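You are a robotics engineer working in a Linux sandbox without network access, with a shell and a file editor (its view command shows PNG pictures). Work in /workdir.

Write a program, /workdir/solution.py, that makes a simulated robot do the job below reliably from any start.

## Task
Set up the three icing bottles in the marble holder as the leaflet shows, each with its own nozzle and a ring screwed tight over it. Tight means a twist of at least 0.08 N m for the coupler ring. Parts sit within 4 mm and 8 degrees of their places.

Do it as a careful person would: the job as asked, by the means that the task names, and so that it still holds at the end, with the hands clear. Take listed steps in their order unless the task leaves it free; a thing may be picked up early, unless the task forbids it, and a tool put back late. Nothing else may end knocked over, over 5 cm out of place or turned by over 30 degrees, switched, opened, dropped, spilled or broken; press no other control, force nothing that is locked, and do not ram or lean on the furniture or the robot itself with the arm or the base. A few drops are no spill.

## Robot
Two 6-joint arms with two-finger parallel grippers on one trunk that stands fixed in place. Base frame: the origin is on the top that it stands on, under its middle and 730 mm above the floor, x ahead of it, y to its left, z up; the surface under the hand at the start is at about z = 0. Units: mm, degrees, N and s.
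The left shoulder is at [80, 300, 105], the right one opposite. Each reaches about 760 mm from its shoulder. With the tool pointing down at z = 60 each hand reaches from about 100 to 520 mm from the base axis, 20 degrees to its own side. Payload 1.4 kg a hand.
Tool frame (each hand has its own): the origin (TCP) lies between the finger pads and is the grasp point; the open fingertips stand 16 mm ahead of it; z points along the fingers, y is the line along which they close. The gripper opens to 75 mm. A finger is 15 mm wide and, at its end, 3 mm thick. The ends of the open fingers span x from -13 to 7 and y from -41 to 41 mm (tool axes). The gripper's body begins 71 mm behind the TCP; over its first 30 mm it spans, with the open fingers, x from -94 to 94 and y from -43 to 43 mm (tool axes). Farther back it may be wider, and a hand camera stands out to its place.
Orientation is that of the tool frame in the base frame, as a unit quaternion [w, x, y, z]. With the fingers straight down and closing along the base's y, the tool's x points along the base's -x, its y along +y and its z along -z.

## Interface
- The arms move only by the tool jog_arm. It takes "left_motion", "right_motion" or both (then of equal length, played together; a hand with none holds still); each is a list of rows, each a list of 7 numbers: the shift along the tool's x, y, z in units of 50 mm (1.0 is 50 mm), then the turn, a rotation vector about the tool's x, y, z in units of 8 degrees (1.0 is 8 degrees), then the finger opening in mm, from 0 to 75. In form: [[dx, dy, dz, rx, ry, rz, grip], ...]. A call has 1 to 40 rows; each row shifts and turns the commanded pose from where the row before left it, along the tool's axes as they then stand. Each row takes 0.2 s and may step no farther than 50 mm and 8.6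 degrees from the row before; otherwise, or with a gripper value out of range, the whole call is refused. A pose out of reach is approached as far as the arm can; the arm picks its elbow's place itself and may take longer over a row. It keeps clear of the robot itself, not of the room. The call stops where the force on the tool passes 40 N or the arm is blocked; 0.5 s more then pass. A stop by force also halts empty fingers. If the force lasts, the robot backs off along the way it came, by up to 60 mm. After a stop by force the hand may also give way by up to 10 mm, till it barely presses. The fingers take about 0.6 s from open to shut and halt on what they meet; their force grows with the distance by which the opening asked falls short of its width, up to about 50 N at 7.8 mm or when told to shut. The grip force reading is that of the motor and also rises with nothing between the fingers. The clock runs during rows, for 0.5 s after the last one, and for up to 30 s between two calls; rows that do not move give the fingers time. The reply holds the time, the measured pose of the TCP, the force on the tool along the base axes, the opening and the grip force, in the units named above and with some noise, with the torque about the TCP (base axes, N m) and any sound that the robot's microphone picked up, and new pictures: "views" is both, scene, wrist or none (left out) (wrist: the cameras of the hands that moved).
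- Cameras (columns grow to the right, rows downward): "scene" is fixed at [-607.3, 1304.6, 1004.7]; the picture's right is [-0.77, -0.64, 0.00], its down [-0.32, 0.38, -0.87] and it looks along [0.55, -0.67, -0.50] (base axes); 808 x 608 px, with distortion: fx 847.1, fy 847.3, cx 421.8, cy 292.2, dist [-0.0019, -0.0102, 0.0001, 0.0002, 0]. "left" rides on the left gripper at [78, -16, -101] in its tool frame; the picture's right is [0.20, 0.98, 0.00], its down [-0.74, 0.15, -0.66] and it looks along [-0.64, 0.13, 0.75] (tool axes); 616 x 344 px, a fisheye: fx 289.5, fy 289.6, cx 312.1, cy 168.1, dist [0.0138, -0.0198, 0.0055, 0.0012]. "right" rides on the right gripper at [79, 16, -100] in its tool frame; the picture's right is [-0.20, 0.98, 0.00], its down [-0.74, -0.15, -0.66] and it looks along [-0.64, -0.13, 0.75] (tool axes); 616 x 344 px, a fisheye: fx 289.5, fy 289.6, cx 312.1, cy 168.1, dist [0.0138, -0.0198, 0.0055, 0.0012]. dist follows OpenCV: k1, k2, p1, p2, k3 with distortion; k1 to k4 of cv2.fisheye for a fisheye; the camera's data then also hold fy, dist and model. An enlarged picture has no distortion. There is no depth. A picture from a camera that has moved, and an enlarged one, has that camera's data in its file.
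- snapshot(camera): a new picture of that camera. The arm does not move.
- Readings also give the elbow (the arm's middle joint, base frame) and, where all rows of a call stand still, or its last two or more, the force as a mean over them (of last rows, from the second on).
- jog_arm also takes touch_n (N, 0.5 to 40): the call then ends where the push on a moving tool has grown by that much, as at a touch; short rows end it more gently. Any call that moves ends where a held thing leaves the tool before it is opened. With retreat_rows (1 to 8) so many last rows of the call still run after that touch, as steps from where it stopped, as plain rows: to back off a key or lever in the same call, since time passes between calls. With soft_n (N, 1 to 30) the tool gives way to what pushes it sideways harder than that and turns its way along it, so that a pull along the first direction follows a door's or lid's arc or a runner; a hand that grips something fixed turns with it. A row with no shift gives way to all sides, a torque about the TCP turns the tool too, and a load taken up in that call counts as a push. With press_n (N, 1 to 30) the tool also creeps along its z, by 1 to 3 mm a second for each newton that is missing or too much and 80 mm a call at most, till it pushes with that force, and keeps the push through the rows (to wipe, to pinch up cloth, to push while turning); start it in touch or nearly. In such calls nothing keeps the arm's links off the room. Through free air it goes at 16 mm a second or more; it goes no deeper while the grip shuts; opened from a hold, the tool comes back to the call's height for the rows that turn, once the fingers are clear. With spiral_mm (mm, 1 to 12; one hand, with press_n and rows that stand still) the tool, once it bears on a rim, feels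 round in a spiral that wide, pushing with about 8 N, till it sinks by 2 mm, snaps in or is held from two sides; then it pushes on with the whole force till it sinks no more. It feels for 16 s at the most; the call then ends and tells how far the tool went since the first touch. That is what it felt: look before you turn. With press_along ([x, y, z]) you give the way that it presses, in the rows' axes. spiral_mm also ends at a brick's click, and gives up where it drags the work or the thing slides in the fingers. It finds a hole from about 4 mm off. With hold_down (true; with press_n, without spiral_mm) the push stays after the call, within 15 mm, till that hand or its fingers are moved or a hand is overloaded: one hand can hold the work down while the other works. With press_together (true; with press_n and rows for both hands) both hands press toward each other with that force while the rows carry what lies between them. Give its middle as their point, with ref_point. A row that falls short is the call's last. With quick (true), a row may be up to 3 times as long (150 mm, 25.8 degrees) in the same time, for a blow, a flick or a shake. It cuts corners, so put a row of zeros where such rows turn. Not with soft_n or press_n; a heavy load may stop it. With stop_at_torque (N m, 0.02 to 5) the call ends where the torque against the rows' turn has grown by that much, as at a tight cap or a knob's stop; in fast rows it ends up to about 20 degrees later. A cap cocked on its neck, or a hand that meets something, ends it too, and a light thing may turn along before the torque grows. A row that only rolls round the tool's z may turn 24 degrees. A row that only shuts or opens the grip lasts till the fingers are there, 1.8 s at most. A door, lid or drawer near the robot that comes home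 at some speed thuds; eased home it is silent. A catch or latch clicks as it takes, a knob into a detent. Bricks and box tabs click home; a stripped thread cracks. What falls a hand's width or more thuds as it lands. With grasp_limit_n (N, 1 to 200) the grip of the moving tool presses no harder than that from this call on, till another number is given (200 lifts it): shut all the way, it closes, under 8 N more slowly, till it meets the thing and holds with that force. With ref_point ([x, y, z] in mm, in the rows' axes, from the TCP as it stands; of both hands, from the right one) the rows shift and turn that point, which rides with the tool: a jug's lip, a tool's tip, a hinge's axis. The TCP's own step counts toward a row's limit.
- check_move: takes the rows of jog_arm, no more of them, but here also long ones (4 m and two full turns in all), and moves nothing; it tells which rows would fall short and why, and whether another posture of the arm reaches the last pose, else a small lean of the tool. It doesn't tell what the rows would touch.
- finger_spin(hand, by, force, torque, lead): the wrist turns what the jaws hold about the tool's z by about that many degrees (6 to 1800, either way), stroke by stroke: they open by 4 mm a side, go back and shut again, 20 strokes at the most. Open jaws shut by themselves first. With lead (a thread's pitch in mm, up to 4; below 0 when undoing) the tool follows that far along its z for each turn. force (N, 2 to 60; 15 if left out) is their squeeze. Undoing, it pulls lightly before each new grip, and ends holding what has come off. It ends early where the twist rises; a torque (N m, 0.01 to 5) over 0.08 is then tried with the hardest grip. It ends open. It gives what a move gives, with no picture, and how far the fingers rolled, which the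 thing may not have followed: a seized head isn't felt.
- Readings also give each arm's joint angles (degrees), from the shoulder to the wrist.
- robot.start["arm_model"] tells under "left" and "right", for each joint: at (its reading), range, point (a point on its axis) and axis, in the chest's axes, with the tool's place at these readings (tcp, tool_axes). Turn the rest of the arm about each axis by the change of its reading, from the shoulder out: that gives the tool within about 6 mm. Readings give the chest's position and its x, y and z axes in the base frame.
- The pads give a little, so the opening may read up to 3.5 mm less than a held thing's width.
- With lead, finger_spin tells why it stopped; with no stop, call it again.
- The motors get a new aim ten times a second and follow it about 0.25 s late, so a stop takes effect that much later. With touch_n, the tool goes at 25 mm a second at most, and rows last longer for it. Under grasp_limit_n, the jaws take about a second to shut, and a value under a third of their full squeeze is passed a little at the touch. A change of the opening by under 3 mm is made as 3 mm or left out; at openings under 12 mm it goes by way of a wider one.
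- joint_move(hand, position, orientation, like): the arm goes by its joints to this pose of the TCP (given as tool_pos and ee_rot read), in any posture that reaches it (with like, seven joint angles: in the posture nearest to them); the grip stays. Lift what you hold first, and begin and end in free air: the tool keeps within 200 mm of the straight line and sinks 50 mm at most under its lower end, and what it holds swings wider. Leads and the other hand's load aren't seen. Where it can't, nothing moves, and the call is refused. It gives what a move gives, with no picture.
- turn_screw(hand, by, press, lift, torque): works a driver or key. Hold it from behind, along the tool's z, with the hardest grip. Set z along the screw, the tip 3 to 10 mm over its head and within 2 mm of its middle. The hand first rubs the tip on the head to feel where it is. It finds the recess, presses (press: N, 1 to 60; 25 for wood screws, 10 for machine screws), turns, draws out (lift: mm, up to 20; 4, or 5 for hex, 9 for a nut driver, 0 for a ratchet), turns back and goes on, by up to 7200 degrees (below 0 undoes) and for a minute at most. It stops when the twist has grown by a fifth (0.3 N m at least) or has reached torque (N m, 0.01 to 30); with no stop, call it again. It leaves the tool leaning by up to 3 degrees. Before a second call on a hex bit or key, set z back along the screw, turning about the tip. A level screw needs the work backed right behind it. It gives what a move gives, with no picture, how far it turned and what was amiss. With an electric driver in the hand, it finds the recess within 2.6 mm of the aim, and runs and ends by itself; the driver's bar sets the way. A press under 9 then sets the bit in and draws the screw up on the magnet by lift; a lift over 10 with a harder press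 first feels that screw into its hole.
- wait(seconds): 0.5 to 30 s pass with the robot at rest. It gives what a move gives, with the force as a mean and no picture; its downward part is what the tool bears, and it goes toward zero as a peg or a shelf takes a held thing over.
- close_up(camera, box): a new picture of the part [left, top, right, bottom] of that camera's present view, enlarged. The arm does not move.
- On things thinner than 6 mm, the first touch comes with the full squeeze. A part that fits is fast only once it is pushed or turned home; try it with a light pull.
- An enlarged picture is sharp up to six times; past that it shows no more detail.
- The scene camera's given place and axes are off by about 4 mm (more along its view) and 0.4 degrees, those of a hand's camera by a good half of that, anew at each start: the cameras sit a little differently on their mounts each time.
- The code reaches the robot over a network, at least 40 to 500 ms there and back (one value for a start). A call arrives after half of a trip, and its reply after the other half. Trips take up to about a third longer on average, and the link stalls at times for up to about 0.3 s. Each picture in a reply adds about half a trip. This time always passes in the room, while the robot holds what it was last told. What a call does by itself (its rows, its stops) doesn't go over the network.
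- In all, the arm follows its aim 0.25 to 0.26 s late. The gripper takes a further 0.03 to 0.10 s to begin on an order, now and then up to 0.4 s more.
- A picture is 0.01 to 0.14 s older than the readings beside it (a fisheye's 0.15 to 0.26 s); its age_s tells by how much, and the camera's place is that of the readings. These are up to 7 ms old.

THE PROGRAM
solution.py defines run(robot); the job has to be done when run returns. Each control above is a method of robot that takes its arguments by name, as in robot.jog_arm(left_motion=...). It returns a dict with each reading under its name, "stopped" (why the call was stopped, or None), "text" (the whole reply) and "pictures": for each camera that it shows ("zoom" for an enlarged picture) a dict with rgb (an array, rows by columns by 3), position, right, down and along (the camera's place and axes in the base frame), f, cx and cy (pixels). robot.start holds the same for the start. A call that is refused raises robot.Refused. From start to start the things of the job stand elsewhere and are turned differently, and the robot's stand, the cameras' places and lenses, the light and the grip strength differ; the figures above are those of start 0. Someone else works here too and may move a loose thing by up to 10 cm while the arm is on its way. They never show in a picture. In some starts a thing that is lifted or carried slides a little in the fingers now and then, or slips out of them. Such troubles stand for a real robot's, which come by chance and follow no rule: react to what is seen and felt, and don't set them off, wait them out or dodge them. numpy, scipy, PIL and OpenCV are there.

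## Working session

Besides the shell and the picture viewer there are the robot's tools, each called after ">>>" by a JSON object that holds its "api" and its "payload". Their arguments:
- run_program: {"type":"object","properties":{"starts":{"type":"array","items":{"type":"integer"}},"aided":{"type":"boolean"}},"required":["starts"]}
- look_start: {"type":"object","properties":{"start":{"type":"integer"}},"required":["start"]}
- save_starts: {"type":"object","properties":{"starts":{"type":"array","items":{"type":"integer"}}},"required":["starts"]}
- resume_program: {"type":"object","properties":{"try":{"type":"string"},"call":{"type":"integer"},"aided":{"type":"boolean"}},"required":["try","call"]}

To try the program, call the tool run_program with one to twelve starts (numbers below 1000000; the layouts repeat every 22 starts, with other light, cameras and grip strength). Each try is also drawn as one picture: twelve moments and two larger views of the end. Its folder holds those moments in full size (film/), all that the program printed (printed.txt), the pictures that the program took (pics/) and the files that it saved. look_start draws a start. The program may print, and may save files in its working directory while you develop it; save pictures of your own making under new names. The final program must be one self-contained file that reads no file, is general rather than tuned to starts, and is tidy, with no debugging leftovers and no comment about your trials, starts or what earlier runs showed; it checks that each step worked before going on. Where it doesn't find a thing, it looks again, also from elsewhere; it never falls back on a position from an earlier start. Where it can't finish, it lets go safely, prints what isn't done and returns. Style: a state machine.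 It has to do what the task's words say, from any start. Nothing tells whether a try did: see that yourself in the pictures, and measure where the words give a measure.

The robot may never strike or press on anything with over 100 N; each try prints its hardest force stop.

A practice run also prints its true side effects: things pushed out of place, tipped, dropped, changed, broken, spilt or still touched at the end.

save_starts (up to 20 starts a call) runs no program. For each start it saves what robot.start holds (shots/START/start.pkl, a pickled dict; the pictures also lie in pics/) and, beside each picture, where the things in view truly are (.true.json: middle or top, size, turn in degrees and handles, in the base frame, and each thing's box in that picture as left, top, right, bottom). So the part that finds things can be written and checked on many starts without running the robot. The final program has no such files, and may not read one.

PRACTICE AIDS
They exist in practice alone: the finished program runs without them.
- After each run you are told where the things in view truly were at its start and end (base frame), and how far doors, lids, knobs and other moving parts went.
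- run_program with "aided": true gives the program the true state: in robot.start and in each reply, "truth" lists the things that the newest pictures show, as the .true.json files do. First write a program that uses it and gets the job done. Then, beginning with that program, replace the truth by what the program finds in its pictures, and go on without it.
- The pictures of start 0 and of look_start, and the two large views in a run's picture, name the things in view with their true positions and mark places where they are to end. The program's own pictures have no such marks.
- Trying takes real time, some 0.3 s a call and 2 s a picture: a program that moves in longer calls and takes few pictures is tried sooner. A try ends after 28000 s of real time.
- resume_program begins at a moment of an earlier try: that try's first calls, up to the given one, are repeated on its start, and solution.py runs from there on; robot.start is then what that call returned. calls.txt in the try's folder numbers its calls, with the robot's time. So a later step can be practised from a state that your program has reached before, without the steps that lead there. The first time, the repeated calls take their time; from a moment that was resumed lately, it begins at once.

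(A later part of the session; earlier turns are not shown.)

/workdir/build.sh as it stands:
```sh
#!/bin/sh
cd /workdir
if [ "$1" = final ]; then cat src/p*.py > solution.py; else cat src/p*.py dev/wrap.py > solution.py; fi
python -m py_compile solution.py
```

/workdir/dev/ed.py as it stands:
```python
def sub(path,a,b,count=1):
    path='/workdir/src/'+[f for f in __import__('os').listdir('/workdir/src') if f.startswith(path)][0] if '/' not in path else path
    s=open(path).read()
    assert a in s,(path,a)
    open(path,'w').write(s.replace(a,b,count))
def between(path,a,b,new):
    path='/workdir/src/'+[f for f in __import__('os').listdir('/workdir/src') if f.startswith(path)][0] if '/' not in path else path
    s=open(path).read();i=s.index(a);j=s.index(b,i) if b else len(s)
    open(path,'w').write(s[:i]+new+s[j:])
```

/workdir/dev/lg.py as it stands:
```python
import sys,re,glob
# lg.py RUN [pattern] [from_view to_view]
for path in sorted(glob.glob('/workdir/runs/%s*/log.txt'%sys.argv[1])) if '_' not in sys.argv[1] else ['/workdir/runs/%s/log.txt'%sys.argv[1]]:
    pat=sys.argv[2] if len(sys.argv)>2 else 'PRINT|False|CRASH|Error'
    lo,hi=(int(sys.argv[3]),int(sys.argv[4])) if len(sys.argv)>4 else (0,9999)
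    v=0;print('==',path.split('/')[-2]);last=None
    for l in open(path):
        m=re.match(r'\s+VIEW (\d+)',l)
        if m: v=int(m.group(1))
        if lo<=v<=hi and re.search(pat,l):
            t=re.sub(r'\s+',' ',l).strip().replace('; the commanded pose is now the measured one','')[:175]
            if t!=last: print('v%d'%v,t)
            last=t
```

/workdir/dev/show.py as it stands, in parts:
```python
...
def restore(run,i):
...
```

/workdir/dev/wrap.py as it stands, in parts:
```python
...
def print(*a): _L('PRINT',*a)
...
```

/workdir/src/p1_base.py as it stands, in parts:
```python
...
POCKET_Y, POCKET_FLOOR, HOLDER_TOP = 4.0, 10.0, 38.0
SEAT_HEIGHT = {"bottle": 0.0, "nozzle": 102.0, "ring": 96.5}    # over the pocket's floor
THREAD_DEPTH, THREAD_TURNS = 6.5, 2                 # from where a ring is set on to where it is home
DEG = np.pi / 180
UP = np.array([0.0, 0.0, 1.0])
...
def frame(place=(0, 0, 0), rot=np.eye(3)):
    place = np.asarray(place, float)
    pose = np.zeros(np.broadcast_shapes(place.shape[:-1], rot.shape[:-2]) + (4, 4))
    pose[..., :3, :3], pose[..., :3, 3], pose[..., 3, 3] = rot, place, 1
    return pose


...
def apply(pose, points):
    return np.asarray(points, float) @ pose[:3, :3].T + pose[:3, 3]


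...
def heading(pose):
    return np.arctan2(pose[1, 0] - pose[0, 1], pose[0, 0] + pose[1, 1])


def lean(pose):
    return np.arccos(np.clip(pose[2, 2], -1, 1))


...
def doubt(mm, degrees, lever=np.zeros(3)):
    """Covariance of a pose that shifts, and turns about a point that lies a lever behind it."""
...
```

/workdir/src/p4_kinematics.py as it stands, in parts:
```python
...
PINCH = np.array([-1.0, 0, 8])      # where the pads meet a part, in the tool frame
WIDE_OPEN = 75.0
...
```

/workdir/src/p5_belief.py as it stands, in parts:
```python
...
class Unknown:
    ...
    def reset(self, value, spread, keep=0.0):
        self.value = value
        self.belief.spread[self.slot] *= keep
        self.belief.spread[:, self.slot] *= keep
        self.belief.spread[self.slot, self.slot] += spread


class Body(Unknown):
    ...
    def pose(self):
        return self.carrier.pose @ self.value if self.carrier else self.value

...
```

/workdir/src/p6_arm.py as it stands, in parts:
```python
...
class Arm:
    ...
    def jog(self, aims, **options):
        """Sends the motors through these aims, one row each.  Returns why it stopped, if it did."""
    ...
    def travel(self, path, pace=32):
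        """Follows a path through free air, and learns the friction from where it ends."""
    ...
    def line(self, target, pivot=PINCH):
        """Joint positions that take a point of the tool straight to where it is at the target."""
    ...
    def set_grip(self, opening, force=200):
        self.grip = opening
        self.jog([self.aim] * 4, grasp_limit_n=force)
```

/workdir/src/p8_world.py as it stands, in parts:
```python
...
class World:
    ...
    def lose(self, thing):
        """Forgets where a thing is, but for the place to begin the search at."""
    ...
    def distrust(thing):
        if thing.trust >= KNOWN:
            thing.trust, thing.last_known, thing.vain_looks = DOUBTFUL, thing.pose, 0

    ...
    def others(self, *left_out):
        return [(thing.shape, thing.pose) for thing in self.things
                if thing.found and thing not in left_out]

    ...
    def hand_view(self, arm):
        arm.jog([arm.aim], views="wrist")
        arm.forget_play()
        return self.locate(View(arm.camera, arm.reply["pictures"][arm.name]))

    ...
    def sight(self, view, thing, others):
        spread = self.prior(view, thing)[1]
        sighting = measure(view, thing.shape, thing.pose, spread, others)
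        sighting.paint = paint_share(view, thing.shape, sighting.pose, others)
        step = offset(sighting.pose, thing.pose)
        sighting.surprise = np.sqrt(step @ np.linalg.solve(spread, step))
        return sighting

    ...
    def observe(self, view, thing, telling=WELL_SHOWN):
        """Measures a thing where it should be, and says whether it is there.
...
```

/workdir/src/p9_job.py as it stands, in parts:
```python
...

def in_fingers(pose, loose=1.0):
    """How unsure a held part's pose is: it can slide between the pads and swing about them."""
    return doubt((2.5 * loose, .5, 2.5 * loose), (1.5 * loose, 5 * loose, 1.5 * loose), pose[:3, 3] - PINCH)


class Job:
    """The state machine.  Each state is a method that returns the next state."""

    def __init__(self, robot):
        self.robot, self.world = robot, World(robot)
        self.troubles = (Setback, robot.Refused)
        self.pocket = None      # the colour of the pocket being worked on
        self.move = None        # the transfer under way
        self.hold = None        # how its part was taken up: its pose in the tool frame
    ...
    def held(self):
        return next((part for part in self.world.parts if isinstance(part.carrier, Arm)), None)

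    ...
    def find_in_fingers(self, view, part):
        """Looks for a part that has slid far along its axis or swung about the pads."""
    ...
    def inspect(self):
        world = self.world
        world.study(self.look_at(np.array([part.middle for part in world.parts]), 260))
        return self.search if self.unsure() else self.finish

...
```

>>> {"api": "run_program", "payload": {"starts": [74,75,76,77,78,79,80,81,82,83,84,85], "aided": true}}

```text
start 74: the program ran to its end; ended at 967 s after 415 calls; force stops 0; side effects: none; picture: runs/028_start74/film.png
truly, at the start (base frame, mm): marble bottle holder middle [496.0, 223.0, 19.0], turned -164.0 degrees; pink icing bottle middle [418.0, 522.0, 56.0], turned 54.0 degrees; silver star nozzle middle [474.0, -76.0, 21.0], turned -23.0 degrees; yellow icing bottle middle [622.0, 481.0, 56.0], turned -36.0 degrees; black round nozzle middle [509.0, -261.0, 21.0], turned 47.0 degrees; green icing bottle middle [292.0, 386.0, 56.0], turned -152.0 degrees; gold fluted nozzle middle [375.0, -182.0, 21.0], turned -150.0 degrees; coupler ring middle [371.0, 86.0, 9.0], turned 132.0 degrees; coupler ring middle [485.0, 98.0, 9.0], turned 39.0 degrees; coupler ring middle [448.0, -140.0, 9.0], turned 43.0 degrees
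truly, at the end (base frame, mm): marble bottle holder middle [496.0, 223.0, 19.0], turned -164.0 degrees; pink icing bottle middle [583.0, 245.0, 66.0], turned 13.0 degrees; silver star nozzle middle [583.0, 245.0, 133.0], turned 24.0 degrees; yellow icing bottle middle [497.0, 219.0, 66.0], turned -77.0 degrees; black round nozzle middle [497.0, 220.0, 133.0], turned 130.0 degrees; green icing bottle middle [411.0, 194.0, 66.0], turned -167.0 degrees; gold fluted nozzle middle [411.0, 194.0, 133.0], turned -113.0 degrees; coupler ring middle [497.0, 219.0, 109.0], turned 162.0 degrees; coupler ring middle [583.0, 245.0, 109.0], turned 59.0 degrees; coupler ring middle [411.0, 194.0, 109.0], turned 74.0 degrees
tight 3 setbacks 0

start 75: the program ran to its end; ended at 815 s after 348 calls; force stops 0; side effects: none; picture: runs/028_start75/film.png
truly, at the start (base frame, mm): marble bottle holder middle [269.0, 141.0, 19.0], turned 152.0 degrees; pink icing bottle middle [307.0, 590.0, 56.0], turned 104.0 degrees; silver star nozzle middle [387.0, -167.0, 21.0], turned 76.0 degrees; yellow icing bottle middle [358.0, 333.0, 56.0], turned 105.0 degrees; black round nozzle middle [467.0, 90.0, 21.0], turned -10.0 degrees; green icing bottle middle [440.0, 415.0, 56.0], turned -85.0 degrees; gold fluted nozzle middle [495.0, -14.0, 21.0], turned -90.0 degrees; coupler ring middle [275.0, -53.0, 9.0], turned -171.0 degrees; coupler ring middle [381.0, -36.0, 9.0], turned 30.0 degrees; coupler ring middle [498.0, 174.0, 9.0], turned -13.0 degrees; leaflet middle [725.0, 236.0, 133.0], turned -101.0 degrees
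truly, at the end (base frame, mm): marble bottle holder middle [269.0, 141.0, 19.0], turned 152.0 degrees; pink icing bottle middle [346.0, 95.0, 66.0], turned 58.0 degrees; silver star nozzle middle [347.0, 95.0, 133.0], turned 100.0 degrees; yellow icing bottle middle [267.0, 138.0, 66.0], turned 58.0 degrees; black round nozzle middle [267.0, 138.0, 133.0], turned -18.0 degrees; green icing bottle middle [188.0, 181.0, 66.0], turned -122.0 degrees; gold fluted nozzle middle [188.0, 181.0, 133.0], turned -106.0 degrees; coupler ring middle [188.0, 181.0, 109.0], turned -167.0 degrees; coupler ring middle [346.0, 95.0, 109.0], turned 42.0 degrees; coupler ring middle [267.0, 138.0, 109.0], turned -47.0 degrees
tight 3 setbacks 0

start 76: the program ran to its end; ended at 1080 s after 440 calls; force stops 0; side effects: none; picture: runs/028_start76/film.png
truly, at the start (base frame, mm): marble bottle holder middle [456.0, -180.0, 19.0], turned 49.0 degrees; pink icing bottle middle [739.0, -38.0, 56.0], turned 123.0 degrees; silver star nozzle middle [256.0, -16.0, 21.0], turned -28.0 degrees; yellow icing bottle middle [720.0, -322.0, 56.0], turned -112.0 degrees; black round nozzle middle [156.0, -45.0, 21.0], turned -99.0 degrees; green icing bottle middle [506.0, 16.0, 56.0], turned 113.0 degrees; gold fluted nozzle middle [238.0, -234.0, 21.0], turned -131.0 degrees; coupler ring middle [164.0, -110.0, 9.0], turned 42.0 degrees; coupler ring middle [359.0, 12.0, 9.0], turned -49.0 degrees; coupler ring middle [-2.0, -117.0, 9.0], turned 143.0 degrees; leaflet middle [400.0, -451.0, 133.0], turned 177.0 degrees
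truly, at the end (base frame, mm): marble bottle holder middle [456.0, -179.0, 19.0], turned 49.0 degrees; pink icing bottle middle [395.0, -245.0, 66.0], turned 136.0 degrees; silver star nozzle middle [395.0, -245.0, 133.0], turned -79.0 degrees; yellow icing bottle middle [453.0, -177.0, 66.0], turned -44.0 degrees; black round nozzle middle [453.0, -177.0, 133.0], turned -156.0 degrees; green icing bottle middle [512.0, -109.0, 66.0], turned 136.0 degrees; gold fluted nozzle middle [512.0, -109.0, 133.0], turned -125.0 degrees; coupler ring middle [453.0, -177.0, 109.0], turned -1.0 degrees; coupler ring middle [512.0, -109.0, 109.0], turned -75.0 degrees; coupler ring middle [395.0, -245.0, 109.0], turned 62.0 degrees; leaflet middle [400.0, -451.0, 133.0], turned 177.0 degrees
tight 3 setbacks 0

start 77: the program ran to its end; ended at 911 s after 364 calls; force stops 0; side effects: none; picture: runs/028_start77/film.png
truly, at the start (base frame, mm): marble bottle holder middle [376.0, 125.0, 19.0], turned -135.0 degrees; pink icing bottle middle [446.0, 329.0, 56.0], turned 51.0 degrees; silver star nozzle middle [326.0, -128.0, 21.0], turned -128.0 degrees; yellow icing bottle middle [533.0, 138.0, 56.0], turned -112.0 degrees; black round nozzle middle [194.0, -37.0, 21.0], turned -13.0 degrees; green icing bottle middle [500.0, 44.0, 56.0], turned 29.0 degrees; gold fluted nozzle middle [113.0, -115.0, 21.0], turned -28.0 degrees; coupler ring middle [320.0, 218.0, 9.0], turned 180.0 degrees; coupler ring middle [378.0, -14.0, 9.0], turned 133.0 degrees; coupler ring middle [438.0, -44.0, 9.0], turned 41.0 degrees; leaflet middle [614.0, -159.0, 133.0], turned -142.0 degrees
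truly, at the end (base frame, mm): marble bottle holder middle [376.0, 125.0, 19.0], turned -135.0 degrees; pink icing bottle middle [442.0, 186.0, 66.0], turned 42.0 degrees; silver star nozzle middle [442.0, 186.0, 133.0], turned -127.0 degrees; yellow icing bottle middle [379.0, 122.0, 66.0], turned -138.0 degrees; black round nozzle middle [379.0, 121.0, 133.0], turned 30.0 degrees; green icing bottle middle [315.0, 58.0, 66.0], turned 42.0 degrees; gold fluted nozzle middle [315.0, 59.0, 133.0], turned 14.0 degrees; coupler ring middle [442.0, 186.0, 109.0], turned -102.0 degrees; coupler ring middle [315.0, 58.0, 109.0], turned 102.0 degrees; coupler ring middle [379.0, 122.0, 109.0], turned 27.0 degrees
tight 3 setbacks 0

start 78: the program ran to its end; ended at 1063 s after 454 calls; force stops 0; side effects: none; picture: runs/028_start78/film.png
truly, at the start (base frame, mm): marble bottle holder middle [335.0, 163.0, 19.0], turned 7.0 degrees; pink icing bottle middle [400.0, 421.0, 56.0], turned 1.0 degrees; silver star nozzle middle [463.0, 58.0, 21.0], turned 42.0 degrees; yellow icing bottle middle [126.0, 501.0, 56.0], turned 43.0 degrees; black round nozzle middle [413.0, -119.0, 21.0], turned -17.0 degrees; green icing bottle middle [440.0, 323.0, 56.0], turned -149.0 degrees; gold fluted nozzle middle [465.0, -106.0, 21.0], turned -167.0 degrees; coupler ring middle [468.0, -189.0, 9.0], turned 87.0 degrees; coupler ring middle [384.0, 42.0, 9.0], turned -112.0 degrees; coupler ring middle [155.0, -111.0, 9.0], turned 24.0 degrees; leaflet middle [660.0, 210.0, 133.0], turned -89.0 degrees
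truly, at the end (base frame, mm): marble bottle holder middle [335.0, 163.0, 19.0], turned 7.0 degrees; pink icing bottle middle [244.0, 156.0, 66.0], turned 7.0 degrees; silver star nozzle middle [244.0, 156.0, 133.0], turned -67.0 degrees; yellow icing bottle middle [334.0, 167.0, 66.0], turned 94.0 degrees; black round nozzle middle [334.0, 167.0, 133.0], turned 7.0 degrees; green icing bottle middle [423.0, 179.0, 66.0], turned -176.0 degrees; gold fluted nozzle middle [424.0, 179.0, 133.0], turned 155.0 degrees; coupler ring middle [244.0, 156.0, 109.0], turned 113.0 degrees; coupler ring middle [423.0, 179.0, 109.0], turned -101.0 degrees; coupler ring middle [334.0, 167.0, 109.0], turned 79.0 degrees
tight 3 setbacks 0

start 79: the program ran to its end; ended at 1158 s after 476 calls; force stops 0; side effects: none; picture: runs/028_start79/film.png
truly, at the start (base frame, mm): marble bottle holder middle [483.0, -17.0, 19.0], turned -145.0 degrees; pink icing bottle middle [629.0, 173.0, 56.0], turned -57.0 degrees; silver star nozzle middle [197.0, -57.0, 21.0], turned -167.0 degrees; yellow icing bottle middle [544.0, 395.0, 56.0], turned -110.0 degrees; black round nozzle middle [271.0, -47.0, 21.0], turned 46.0 degrees; green icing bottle middle [463.0, 168.0, 56.0], turned 117.0 degrees; gold fluted nozzle middle [446.0, 95.0, 21.0], turned -67.0 degrees; coupler ring middle [138.0, -29.0, 9.0], turned -21.0 degrees; coupler ring middle [150.0, -145.0, 9.0], turned 179.0 degrees; coupler ring middle [351.0, 199.0, 9.0], turned 51.0 degrees; leaflet middle [661.0, -141.0, 133.0], turned -139.0 degrees
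truly, at the end (base frame, mm): marble bottle holder middle [483.0, -17.0, 19.0], turned -145.0 degrees; pink icing bottle middle [559.0, 32.0, 66.0], turned -57.0 degrees; silver star nozzle middle [559.0, 31.0, 133.0], turned -143.0 degrees; yellow icing bottle middle [486.0, -20.0, 66.0], turned -148.0 degrees; black round nozzle middle [485.0, -19.0, 133.0], turned 29.0 degrees; green icing bottle middle [412.0, -72.0, 66.0], turned 32.0 degrees; gold fluted nozzle middle [412.0, -71.0, 133.0], turned -71.0 degrees; coupler ring middle [486.0, -20.0, 109.0], turned -57.0 degrees; coupler ring middle [412.0, -72.0, 109.0], turned -179.0 degrees; coupler ring middle [559.0, 32.0, 109.0], turned 47.0 degrees
tight 3 setbacks 0

start 80: the program ran to its end; ended at 835 s after 347 calls; force stops 0; side effects: none; picture: runs/028_start80/film.png
truly, at the start (base frame, mm): marble bottle holder middle [351.0, 239.0, 19.0], turned 40.0 degrees; silver star nozzle middle [107.0, 12.0, 21.0], turned 23.0 degrees; yellow icing bottle middle [421.0, 142.0, 56.0], turned -136.0 degrees; black round nozzle middle [313.0, -120.0, 21.0], turned 136.0 degrees; green icing bottle middle [701.0, 448.0, 56.0], turned 49.0 degrees; gold fluted nozzle middle [227.0, -29.0, 21.0], turned 163.0 degrees; coupler ring middle [185.0, 108.0, 9.0], turned 109.0 degrees; coupler ring middle [268.0, -196.0, 9.0], turned 145.0 degrees; coupler ring middle [456.0, 94.0, 9.0], turned 43.0 degrees; leaflet middle [594.0, -119.0, 133.0], turned -140.0 degrees
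truly, at the end (base frame, mm): marble bottle holder middle [351.0, 239.0, 19.0], turned 40.0 degrees; pink icing bottle middle [280.0, 184.0, 66.0], turned 127.0 degrees; silver star nozzle middle [280.0, 184.0, 133.0], turned 124.0 degrees; yellow icing bottle middle [349.0, 243.0, 66.0], turned -143.0 degrees; black round nozzle middle [349.0, 242.0, 133.0], turned -171.0 degrees; green icing bottle middle [418.0, 301.0, 66.0], turned -53.0 degrees; gold fluted nozzle middle [417.0, 301.0, 133.0], turned -148.0 degrees; coupler ring middle [418.0, 301.0, 109.0], turned 157.0 degrees; coupler ring middle [280.0, 184.0, 109.0], turned 173.0 degrees; coupler ring middle [349.0, 243.0, 109.0], turned 66.0 degrees
tight 3 setbacks 0

start 81: the program ran to its end; ended at 1171 s after 509 calls; force stops 0; side effects: none; picture: runs/028_start81/film.png
truly, at the start (base frame, mm): marble bottle holder middle [566.0, -25.0, 19.0], turned 7.0 degrees; pink icing bottle middle [627.0, 218.0, 56.0], turned 120.0 degrees; silver star nozzle middle [92.0, 63.0, 21.0], turned 127.0 degrees; yellow icing bottle middle [764.0, 201.0, 56.0], turned 30.0 degrees; black round nozzle middle [330.0, 127.0, 21.0], turned -8.0 degrees; green icing bottle middle [759.0, 17.0, 56.0], turned -122.0 degrees; gold fluted nozzle middle [214.0, 77.0, 21.0], turned -139.0 degrees; coupler ring middle [510.0, 277.0, 9.0], turned 7.0 degrees; coupler ring middle [375.0, -72.0, 9.0], turned 12.0 degrees; coupler ring middle [393.0, 92.0, 9.0], turned -4.0 degrees; leaflet middle [628.0, -276.0, 133.0], turned -160.0 degrees
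truly, at the end (base frame, mm): marble bottle holder middle [566.0, -25.0, 19.0], turned 7.0 degrees; pink icing bottle middle [476.0, -33.0, 66.0], turned 4.0 degrees; silver star nozzle middle [477.0, -33.0, 133.0], turned 49.0 degrees; yellow icing bottle middle [566.0, -21.0, 66.0], turned -86.0 degrees; black round nozzle middle [565.0, -21.0, 133.0], turned -41.0 degrees; green icing bottle middle [655.0, -10.0, 66.0], turned -175.0 degrees; gold fluted nozzle middle [655.0, -10.0, 133.0], turned -170.0 degrees; coupler ring middle [476.0, -33.0, 109.0], turned -25.0 degrees; coupler ring middle [655.0, -10.0, 109.0], turned 17.0 degrees; coupler ring middle [566.0, -21.0, 109.0], turned -41.0 degrees
tight 3 setbacks 0

start 82: the program ran to its end; ended at 870 s after 364 calls; force stops 0; side effects: none; picture: runs/028_start82/film.png
truly, at the start (base frame, mm): marble bottle holder middle [396.0, 218.0, 19.0], turned 178.0 degrees; pink icing bottle middle [330.0, 338.0, 56.0], turned -50.0 degrees; silver star nozzle middle [197.0, -131.0, 21.0], turned -175.0 degrees; yellow icing bottle middle [418.0, 330.0, 56.0], turned 169.0 degrees; black round nozzle middle [398.0, -230.0, 21.0], turned 91.0 degrees; green icing bottle middle [515.0, 398.0, 56.0], turned 68.0 degrees; gold fluted nozzle middle [494.0, 58.0, 21.0], turned -90.0 degrees; coupler ring middle [363.0, 69.0, 9.0], turned -176.0 degrees; coupler ring middle [222.0, -8.0, 9.0], turned 96.0 degrees; coupler ring middle [285.0, 48.0, 9.0], turned -27.0 degrees; leaflet middle [696.0, 208.0, 133.0], turned -91.0 degrees
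truly, at the end (base frame, mm): marble bottle holder middle [396.0, 218.0, 19.0], turned 178.0 degrees; pink icing bottle middle [486.0, 210.0, 66.0], turned -95.0 degrees; silver star nozzle middle [486.0, 211.0, 133.0], turned -109.0 degrees; yellow icing bottle middle [396.0, 214.0, 66.0], turned 175.0 degrees; black round nozzle middle [396.0, 214.0, 133.0], turned 134.0 degrees; green icing bottle middle [306.0, 217.0, 66.0], turned 85.0 degrees; gold fluted nozzle middle [307.0, 217.0, 133.0], turned -83.0 degrees; coupler ring middle [486.0, 210.0, 109.0], turned -156.0 degrees; coupler ring middle [306.0, 217.0, 109.0], turned 145.0 degrees; coupler ring middle [396.0, 214.0, 109.0], turned -6.0 degrees
tight 3 setbacks 0

start 83: the program ran to its end; ended at 1062 s after 442 calls; force stops 0; side effects: none; picture: runs/028_start83/film.png
truly, at the start (base frame, mm): marble bottle holder middle [357.0, 174.0, 19.0], turned -6.0 degrees; pink icing bottle middle [519.0, 267.0, 56.0], turned 6.0 degrees; silver star nozzle middle [272.0, -49.0, 21.0], turned 100.0 degrees; yellow icing bottle middle [670.0, 201.0, 56.0], turned -107.0 degrees; black round nozzle middle [21.0, -117.0, 21.0], turned -48.0 degrees; green icing bottle middle [653.0, 419.0, 56.0], turned -132.0 degrees; gold fluted nozzle middle [171.0, -93.0, 21.0], turned -10.0 degrees; coupler ring middle [213.0, -343.0, 9.0], turned 106.0 degrees; coupler ring middle [334.0, -85.0, 9.0], turned 152.0 degrees; coupler ring middle [154.0, -191.0, 9.0], turned -108.0 degrees; leaflet middle [583.0, -97.0, 133.0], turned -132.0 degrees
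truly, at the end (base frame, mm): marble bottle holder middle [357.0, 174.0, 19.0], turned -6.0 degrees; pink icing bottle middle [268.0, 188.0, 66.0], turned -9.0 degrees; silver star nozzle middle [267.0, 188.0, 133.0], turned 147.0 degrees; yellow icing bottle middle [357.0, 178.0, 66.0], turned -100.0 degrees; black round nozzle middle [357.0, 178.0, 133.0], turned 20.0 degrees; green icing bottle middle [446.0, 168.0, 66.0], turned 170.0 degrees; gold fluted nozzle middle [447.0, 168.0, 133.0], turned 37.0 degrees; coupler ring middle [268.0, 188.0, 109.0], turned -145.0 degrees; coupler ring middle [446.0, 168.0, 109.0], turned -173.0 degrees; coupler ring middle [357.0, 178.0, 109.0], turned 146.0 degrees
tight 3 setbacks 0

start 84: the program ran to its end; ended at 920 s after 402 calls; force stops 0; side effects: none; picture: runs/028_start84/film.png
truly, at the start (base frame, mm): marble bottle holder middle [377.0, 233.0, 19.0], turned -98.0 degrees; pink icing bottle middle [263.0, 477.0, 56.0], turned 165.0 degrees; silver star nozzle middle [441.0, -236.0, 21.0], turned 164.0 degrees; yellow icing bottle middle [507.0, 515.0, 56.0], turned 135.0 degrees; black round nozzle middle [400.0, 41.0, 21.0], turned 11.0 degrees; green icing bottle middle [488.0, 189.0, 56.0], turned -163.0 degrees; gold fluted nozzle middle [526.0, -170.0, 21.0], turned -151.0 degrees; coupler ring middle [223.0, 9.0, 9.0], turned 7.0 degrees; coupler ring middle [357.0, -49.0, 9.0], turned -170.0 degrees; coupler ring middle [533.0, 43.0, 9.0], turned 118.0 degrees; leaflet middle [708.0, 315.0, 133.0], turned -95.0 degrees
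truly, at the end (base frame, mm): marble bottle holder middle [377.0, 233.0, 19.0], turned -98.0 degrees; pink icing bottle middle [394.0, 322.0, 66.0], turned 79.0 degrees; silver star nozzle middle [394.0, 322.0, 133.0], turned -141.0 degrees; yellow icing bottle middle [381.0, 233.0, 66.0], turned 79.0 degrees; black round nozzle middle [381.0, 232.0, 133.0], turned 49.0 degrees; green icing bottle middle [369.0, 144.0, 66.0], turned 169.0 degrees; gold fluted nozzle middle [370.0, 143.0, 133.0], turned -113.0 degrees; coupler ring middle [394.0, 322.0, 109.0], turned 79.0 degrees; coupler ring middle [369.0, 144.0, 109.0], turned -147.0 degrees; coupler ring middle [381.0, 233.0, 109.0], turned 138.0 degrees
tight 3 setbacks 0

start 85: the program ran to its end; ended at 883 s after 404 calls; force stops 0; side effects: none; picture: runs/028_start85/film.png
truly, at the start (base frame, mm): marble bottle holder middle [513.0, 95.0, 19.0], turned 45.0 degrees; pink icing bottle middle [489.0, 358.0, 56.0], turned -101.0 degrees; silver star nozzle middle [289.0, -114.0, 21.0], turned -80.0 degrees; yellow icing bottle middle [535.0, 258.0, 56.0], turned -5.0 degrees; black round nozzle middle [379.0, 201.0, 21.0], turned 97.0 degrees; green icing bottle middle [784.0, 366.0, 56.0], turned -8.0 degrees; gold fluted nozzle middle [254.0, -178.0, 21.0], turned 99.0 degrees; coupler ring middle [239.0, -59.0, 9.0], turned -74.0 degrees; coupler ring middle [143.0, -140.0, 9.0], turned -8.0 degrees; coupler ring middle [232.0, 66.0, 9.0], turned -77.0 degrees; leaflet middle [610.0, -102.0, 133.0], turned -139.0 degrees
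truly, at the end (base frame, mm): marble bottle holder middle [513.0, 95.0, 19.0], turned 45.0 degrees; pink icing bottle middle [446.0, 34.0, 66.0], turned -138.0 degrees; silver star nozzle middle [446.0, 35.0, 133.0], turned -50.0 degrees; yellow icing bottle middle [510.0, 98.0, 66.0], turned -48.0 degrees; black round nozzle middle [509.0, 98.0, 133.0], turned 85.0 degrees; green icing bottle middle [573.0, 162.0, 66.0], turned -48.0 degrees; gold fluted nozzle middle [573.0, 162.0, 133.0], turned 158.0 degrees; coupler ring middle [573.0, 162.0, 109.0], turned -34.0 degrees; coupler ring middle [510.0, 98.0, 109.0], turned 55.0 degrees; coupler ring middle [446.0, 34.0, 109.0], turned -63.0 degrees
tight 3 setbacks 0
```

```bash
cd /workdir/dev; python lg.py 028 'PRINT|CRASH|Error' | cut -c1-150 | uniq -f1 | head -60
```

```text
== 028_start74
== 028_start75
== 028_start76
v33 PRINT Setback in insert: the pink bottle does not go down
== 028_start77
== 028_start78
v26 PRINT Setback in carry: the left arm was stopped: stopped in row 6 (left hand): the held thing left the tool
v81 PRINT Setback in carry: the right arm was stopped: stopped in row 6 (right hand): the held thing left the tool
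v85 PRINT Setback in grasp: the right arm was stopped: stopped in row 6 (right hand): the held thing left the tool
== 028_start79
v18 PRINT Setback in insert: the pink bottle does not go down
== 028_start80
== 028_start81
== 028_start82
== 028_start83
v64 PRINT Setback in approach: the black nozzle is not where it was
== 028_start84
v25 PRINT Setback in grasp: the left arm was stopped: stopped in row 6 (left hand): the held thing left the tool
v26 PRINT Setback in carry: the left arm was stopped: stopped in row 9 (left hand): the held thing left the tool
== 028_start85
```

```bash
cd /workdir/dev && python lg.py 028_start76 'STATE (carry|replan)|PRINT|pink bottle H|OBS holder' 30 37 | cut -c1-130; python lg.py 028_start79 'STATE (carry|replan)|PRINT|pink bottle H|OBS holder' 15 22 | cut -c1-130; python lg.py 028_start84 'STATE|PRINT|#' 25 26 | cut -c1-130
```

```text
== 028_start76
v30 OBS pink bottle H True m0.87 s0.57 p1.00 z1.0 d140 [-3.7 -8.4 2.3] y-1 lean 4/3
v30 STATE carry call 103 cpu 28 pink bottle right tilt 74 w26 cost 9.2 -> pink [ 385.5 -248.5 10.1]
v31 OBS pink bottle H True m0.88 s0.58 p0.97 z0.6 d140 [-9.5 -4.7 3.9] y-5 lean 2/1
v32 OBS pink bottle H True m0.87 s0.57 p0.99 z0.6 d140 [-10.8 -4. 2.1] y-5 lean 1/1
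v33 OBS pink bottle H True m0.86 s0.57 p0.99 z0.6 d140 [-10.9 -3.2 1.8] y-5 lean 0/2
v33 PRINT Setback in insert: the pink bottle does not go down
v34 STATE replan call 130 cpu 34
v35 OBS holder T None m0.99 s0.05 p1.00 z0.3 d318 [-8.6 -4. 0.1] y-1 lean 0/0
v36 OBS holder T True m0.80 s0.47 p0.97 z2.0 d600 [-8.3 -4.6 0.1] y-1 lean 0/0
== 028_start79
v15 OBS pink bottle H True m0.75 s0.65 p1.00 z1.1 d186 [16.1 -5.7 1.9] y-8 lean 1/1
v15 STATE carry call 38 cpu 20 pink bottle left tilt 40 w26 cost 5.3 -> pink [570.5 28.3 9.7]
v16 OBS pink bottle H True m0.65 s0.66 p0.88 z0.8 d186 [14.5 -3. 0.6] y-8 lean 1/1
v17 OBS pink bottle H True m0.67 s0.66 p0.85 z1.1 d185 [13.3 -5.4 1.2] y-8 lean 1/0
v17 OBS holder T None m0.98 s0.03 p1.00 z0.2 d201 [12.5 -3.9 -0.3] y-0 lean 0/0
v18 OBS pink bottle H True m0.65 s0.66 p0.89 z0.9 d185 [13.6 -5.2 0.1] y-9 lean 0/1
v18 PRINT Setback in insert: the pink bottle does not go down
v19 STATE replan call 64 cpu 26
v19 STATE carry call 64 cpu 26 pink bottle left tilt 42 w25 cost 2.5 -> pink [571.9 26.8 9.8]
v20 OBS pink bottle H True m0.67 s0.67 p0.86 z0.7 d188 [15.2 -6. -0.2] y-8 lean 2/1
v21 OBS pink bottle H True m0.69 s0.65 p0.86 z0.6 d185 [12.7 -6. 0.5] y-7 lean 3/1
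v21 OBS holder T None m0.99 s0.03 p1.00 z0.2 d205 [12.5 -3.9 -0.3] y-0 lean 0/0
v22 OBS pink bottle H True m0.66 s0.66 p0.89 z0.6 d185 [13.1 -5.5 0. ] y-7 lean 0/1
v22 OBS holder T None m0.99 s0.03 p1.00 z0.1 d202 [12.5 -3.9 -0.3] y-0 lean 0/0
v22 PRINT Setback in insert: the pink bottle does not go down
== 028_start84
v25 #64 146s l 4rows [258.6, 484.0, 86.3] F [-0.8, 0.1, 0.6] Tz 0.01 gap 69.9
v25 #65 147s l 3rows [258.8, 486.0, 79.0] F [0.1, -1.3, -0.1] Tz -0.01 gap 69.9
v25 STATE grasp call 65 cpu 28
v25 #66 150s l 4rows [258.7, 486.2, 79.0] F [-0.5, -0.4, -0.1] Tz -0.02 gap 42.0
v25 #67 151s l 6rows [259.1, 486.2, 117.7] F [0.7, -0.6, 0.8] Tz 0.01 gap 30.6 STOP stopped in row 6 (left hand): the held thing l
v25 PRINT Setback in grasp: the left arm was stopped: stopped in row 6 (left hand): the held thing left the tool
v25 STATE recover call 67 cpu 28
v25 #68 152s l 3rows [259.0, 486.1, 117.6] F [-0.2, 0.4, 0.1] Tz 0.0 gap 25.5
v25 #69 154s l 7rows [259.4, 486.2, 164.2] F [0.0, 0.3, -1.7] Tz -0.01 gap 25.5
v25 #70 155s l 1rows [259.4, 486.3, 164.2] F [0.1, -0.8, -1.0] Tz 0.01 gap 25.5
v26 #71 162s r 3rows [227.0, -398.6, 294.0] F [0.2, -0.3, 0.2] Tz 0.05 gap 75.0
v26 STATE search call 71 cpu 33
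v26 STATE choose call 71 cpu 33
v26 STATE replan call 71 cpu 33
v26 STATE carry call 71 cpu 33 pink bottle left tilt 10 w26 cost 0.1 -> pink [381.6 329.6 10. ]
v26 #72 165s l 20rows [328.1, 424.8, 266.6] F [-0.9, -0.1, 0.2] Tz 0.02 gap 0.0 STOP stopped in row 9 (left hand): the held thing 
v26 PRINT Setback in carry: the left arm was stopped: stopped in row 9 (left hand): the held thing left the tool
v26 STATE recover call 72 cpu 34
v26 #73 166s l 3rows [327.8, 425.2, 266.7] F [0.2, 0.2, -0.4] Tz 0.01 gap 0.0
v26 #74 168s l 4rows [327.8, 425.3, 266.8] F [-0.5, 0.0, 0.0] Tz 0.0 gap 48.3
v26 #75 169s r 3rows [227.0, -398.6, 294.0] F [-0.6, -0.1, 0.5] Tz -0.02 gap 75.0
v26 STATE search call 75 cpu 34
v26 #76 172s l 9rows [302.7, 396.8, 296.8] F [0.1, -1.1, -0.1] Tz 0.01 gap 48.3
v26 #77 173s l 1rows [302.7, 396.8, 296.8] F [0.7, 0.1, -0.6] Tz -0.01 gap 48.3
```

```bash
cd /workdir/dev && export OMP_NUM_THREADS=1 && python - <<'EOF'
from ed import *
between('p9','def in_fingers(','class Job','''def in_fingers(pose, loose=1.0):
    """How unsure a held part's pose is: it can slide between the pads and swing about them, and
    a bottle that is held by its neck can twist."""
    by_neck = apply(inv(pose), PINCH)[2] > NECK_HEIGHT
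    twist = np.r_[0, 0, 0, pose[:3, 2]] * by_neck * 7 * DEG
    mm, degrees = loose * np.array([(2.5, .5, 2.5), (1.5, 5, 1.5)])
    return doubt(mm, degrees, pose[:3, 3] - PINCH) + np.outer(twist, twist)


''')
sub('p1','''SEAT_HEIGHT = {''','''NECK_HEIGHT = 88.0                                  # where a bottle's square body ends
SEAT_HEIGHT = {''')
EOF
cat > s8.py <<'EOF'
from show import *
import load,os,re
def tr(d,th):
    c=[t for t in d['truth'] if all(k in t['name'] for k in th.name.split())]
    return min(c,key=lambda t:norm(t['centre']-th.middle)) if c else None
R=[]
for run in sorted(os.listdir('/workdir/runs')):
    if not any(run.startswith(p) for p in sys.argv[1:]): continue
    cur=False
    for l in open(f'/workdir/runs/{run}/log.txt'):
        if l.startswith('STATE carry'): cur='bottle' in l and ' w2' in l
        elif cur and 'VIEW' in l:
            cur=False;i=int(l.split()[1]);o=[]
            for h in (999,88):
                load.NECK_HEIGHT=h
                w,v,d=restore(run,i);part=[p for p in w.parts if isinstance(p.carrier,Arm)]
                if not part or lean(part[0].pose)>.3: break
                part=part[0];part.reset(part.value,in_fingers(part.value));s=w.sight(v,part,w.others(part));w.observe(v,part);t=tr(d,part)
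                o+=[(heading(part.pose)/DEG-t['yaw']+45)%90-45,s.match]
            if o: R.append(o)
            if o and max(abs(o[0]),abs(o[2]))>3: print(run,i,np.round(o,2))
R=np.array(R);print(len(R),np.sqrt((R**2).mean(0)))
w,v,d=restore('028_start84',26);part=w.parts[0];j=Job.__new__(Job);j.world=w;j.find_in_fingers(v,part);print(part.middle,tr(d,part),apply(inv(part.value),PINCH))
EOF
timeout 550 python s8.py 023 024 026 028
```

```text
024_start63 22 [1.77 0.76 3.12 0.77]
028_start76 31 [-3.97  0.88  0.92  0.88]
028_start79 16 [-7.35  0.64 -5.73  0.67]
028_start79 20 [-7.7   0.67 -3.09  0.65]
028_start79 24 [-7.08  0.76 -5.11  0.78]
16 [3.51 0.78 2.56 0.79]
[246.2  485.12 102.35] {'name': 'pink icing bottle', 'centre': [263.0, 479.0, 103.0], 'size': [42.0, 42.0, 112.0], 'yaw': 165.0, 'tilt': 1, 'foot_top_z': [46.0, 159.0]} [ -1.39  -0.19 108.72]
```

```bash
cd /workdir/dev && export OMP_NUM_THREADS=1 && python - <<'EOF'
from ed import *
between('p9','    def recover(self):','    def inspect(self):','''    def still_holds(self, arm):
        """Whether a hand bears its part, rather than having lost it or let it slide to the table."""
        world, part = self.world, self.held()
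        if not part or part.carrier is not arm:
            return False
        if arm.gap > 10:
            self.find_in_fingers(world.hand_view(arm), part)
            if lean(part.pose) > 10 * DEG or part.pose[2, 3] > 6:
                return True
        part.fallen = True
        world.lose(part)
        return False

    def recover(self):
        """Finds out what the hands hold, and takes them up out of the way."""
        for arm in self.world.arms:
            arm.jog([arm.aim] * 3)
            if not self.still_holds(arm) and arm.grip == 0:
                arm.set_grip(min(max(arm.gap, 30) + 18, WIDE_OPEN))
            if arm.pose[2, 3] < 200:
                arm.travel(arm.line(frame(50 * UP) @ arm.pose), 12)
        part = self.move and self.move.part
        if part and not part.pocket and part is not self.held():
            if part.carrier:
                self.world.lose(part)
            else:
                self.world.distrust(part)
        return self.search

''')
EOF
cd .. && ./build.sh
```

```text
(no output)
```

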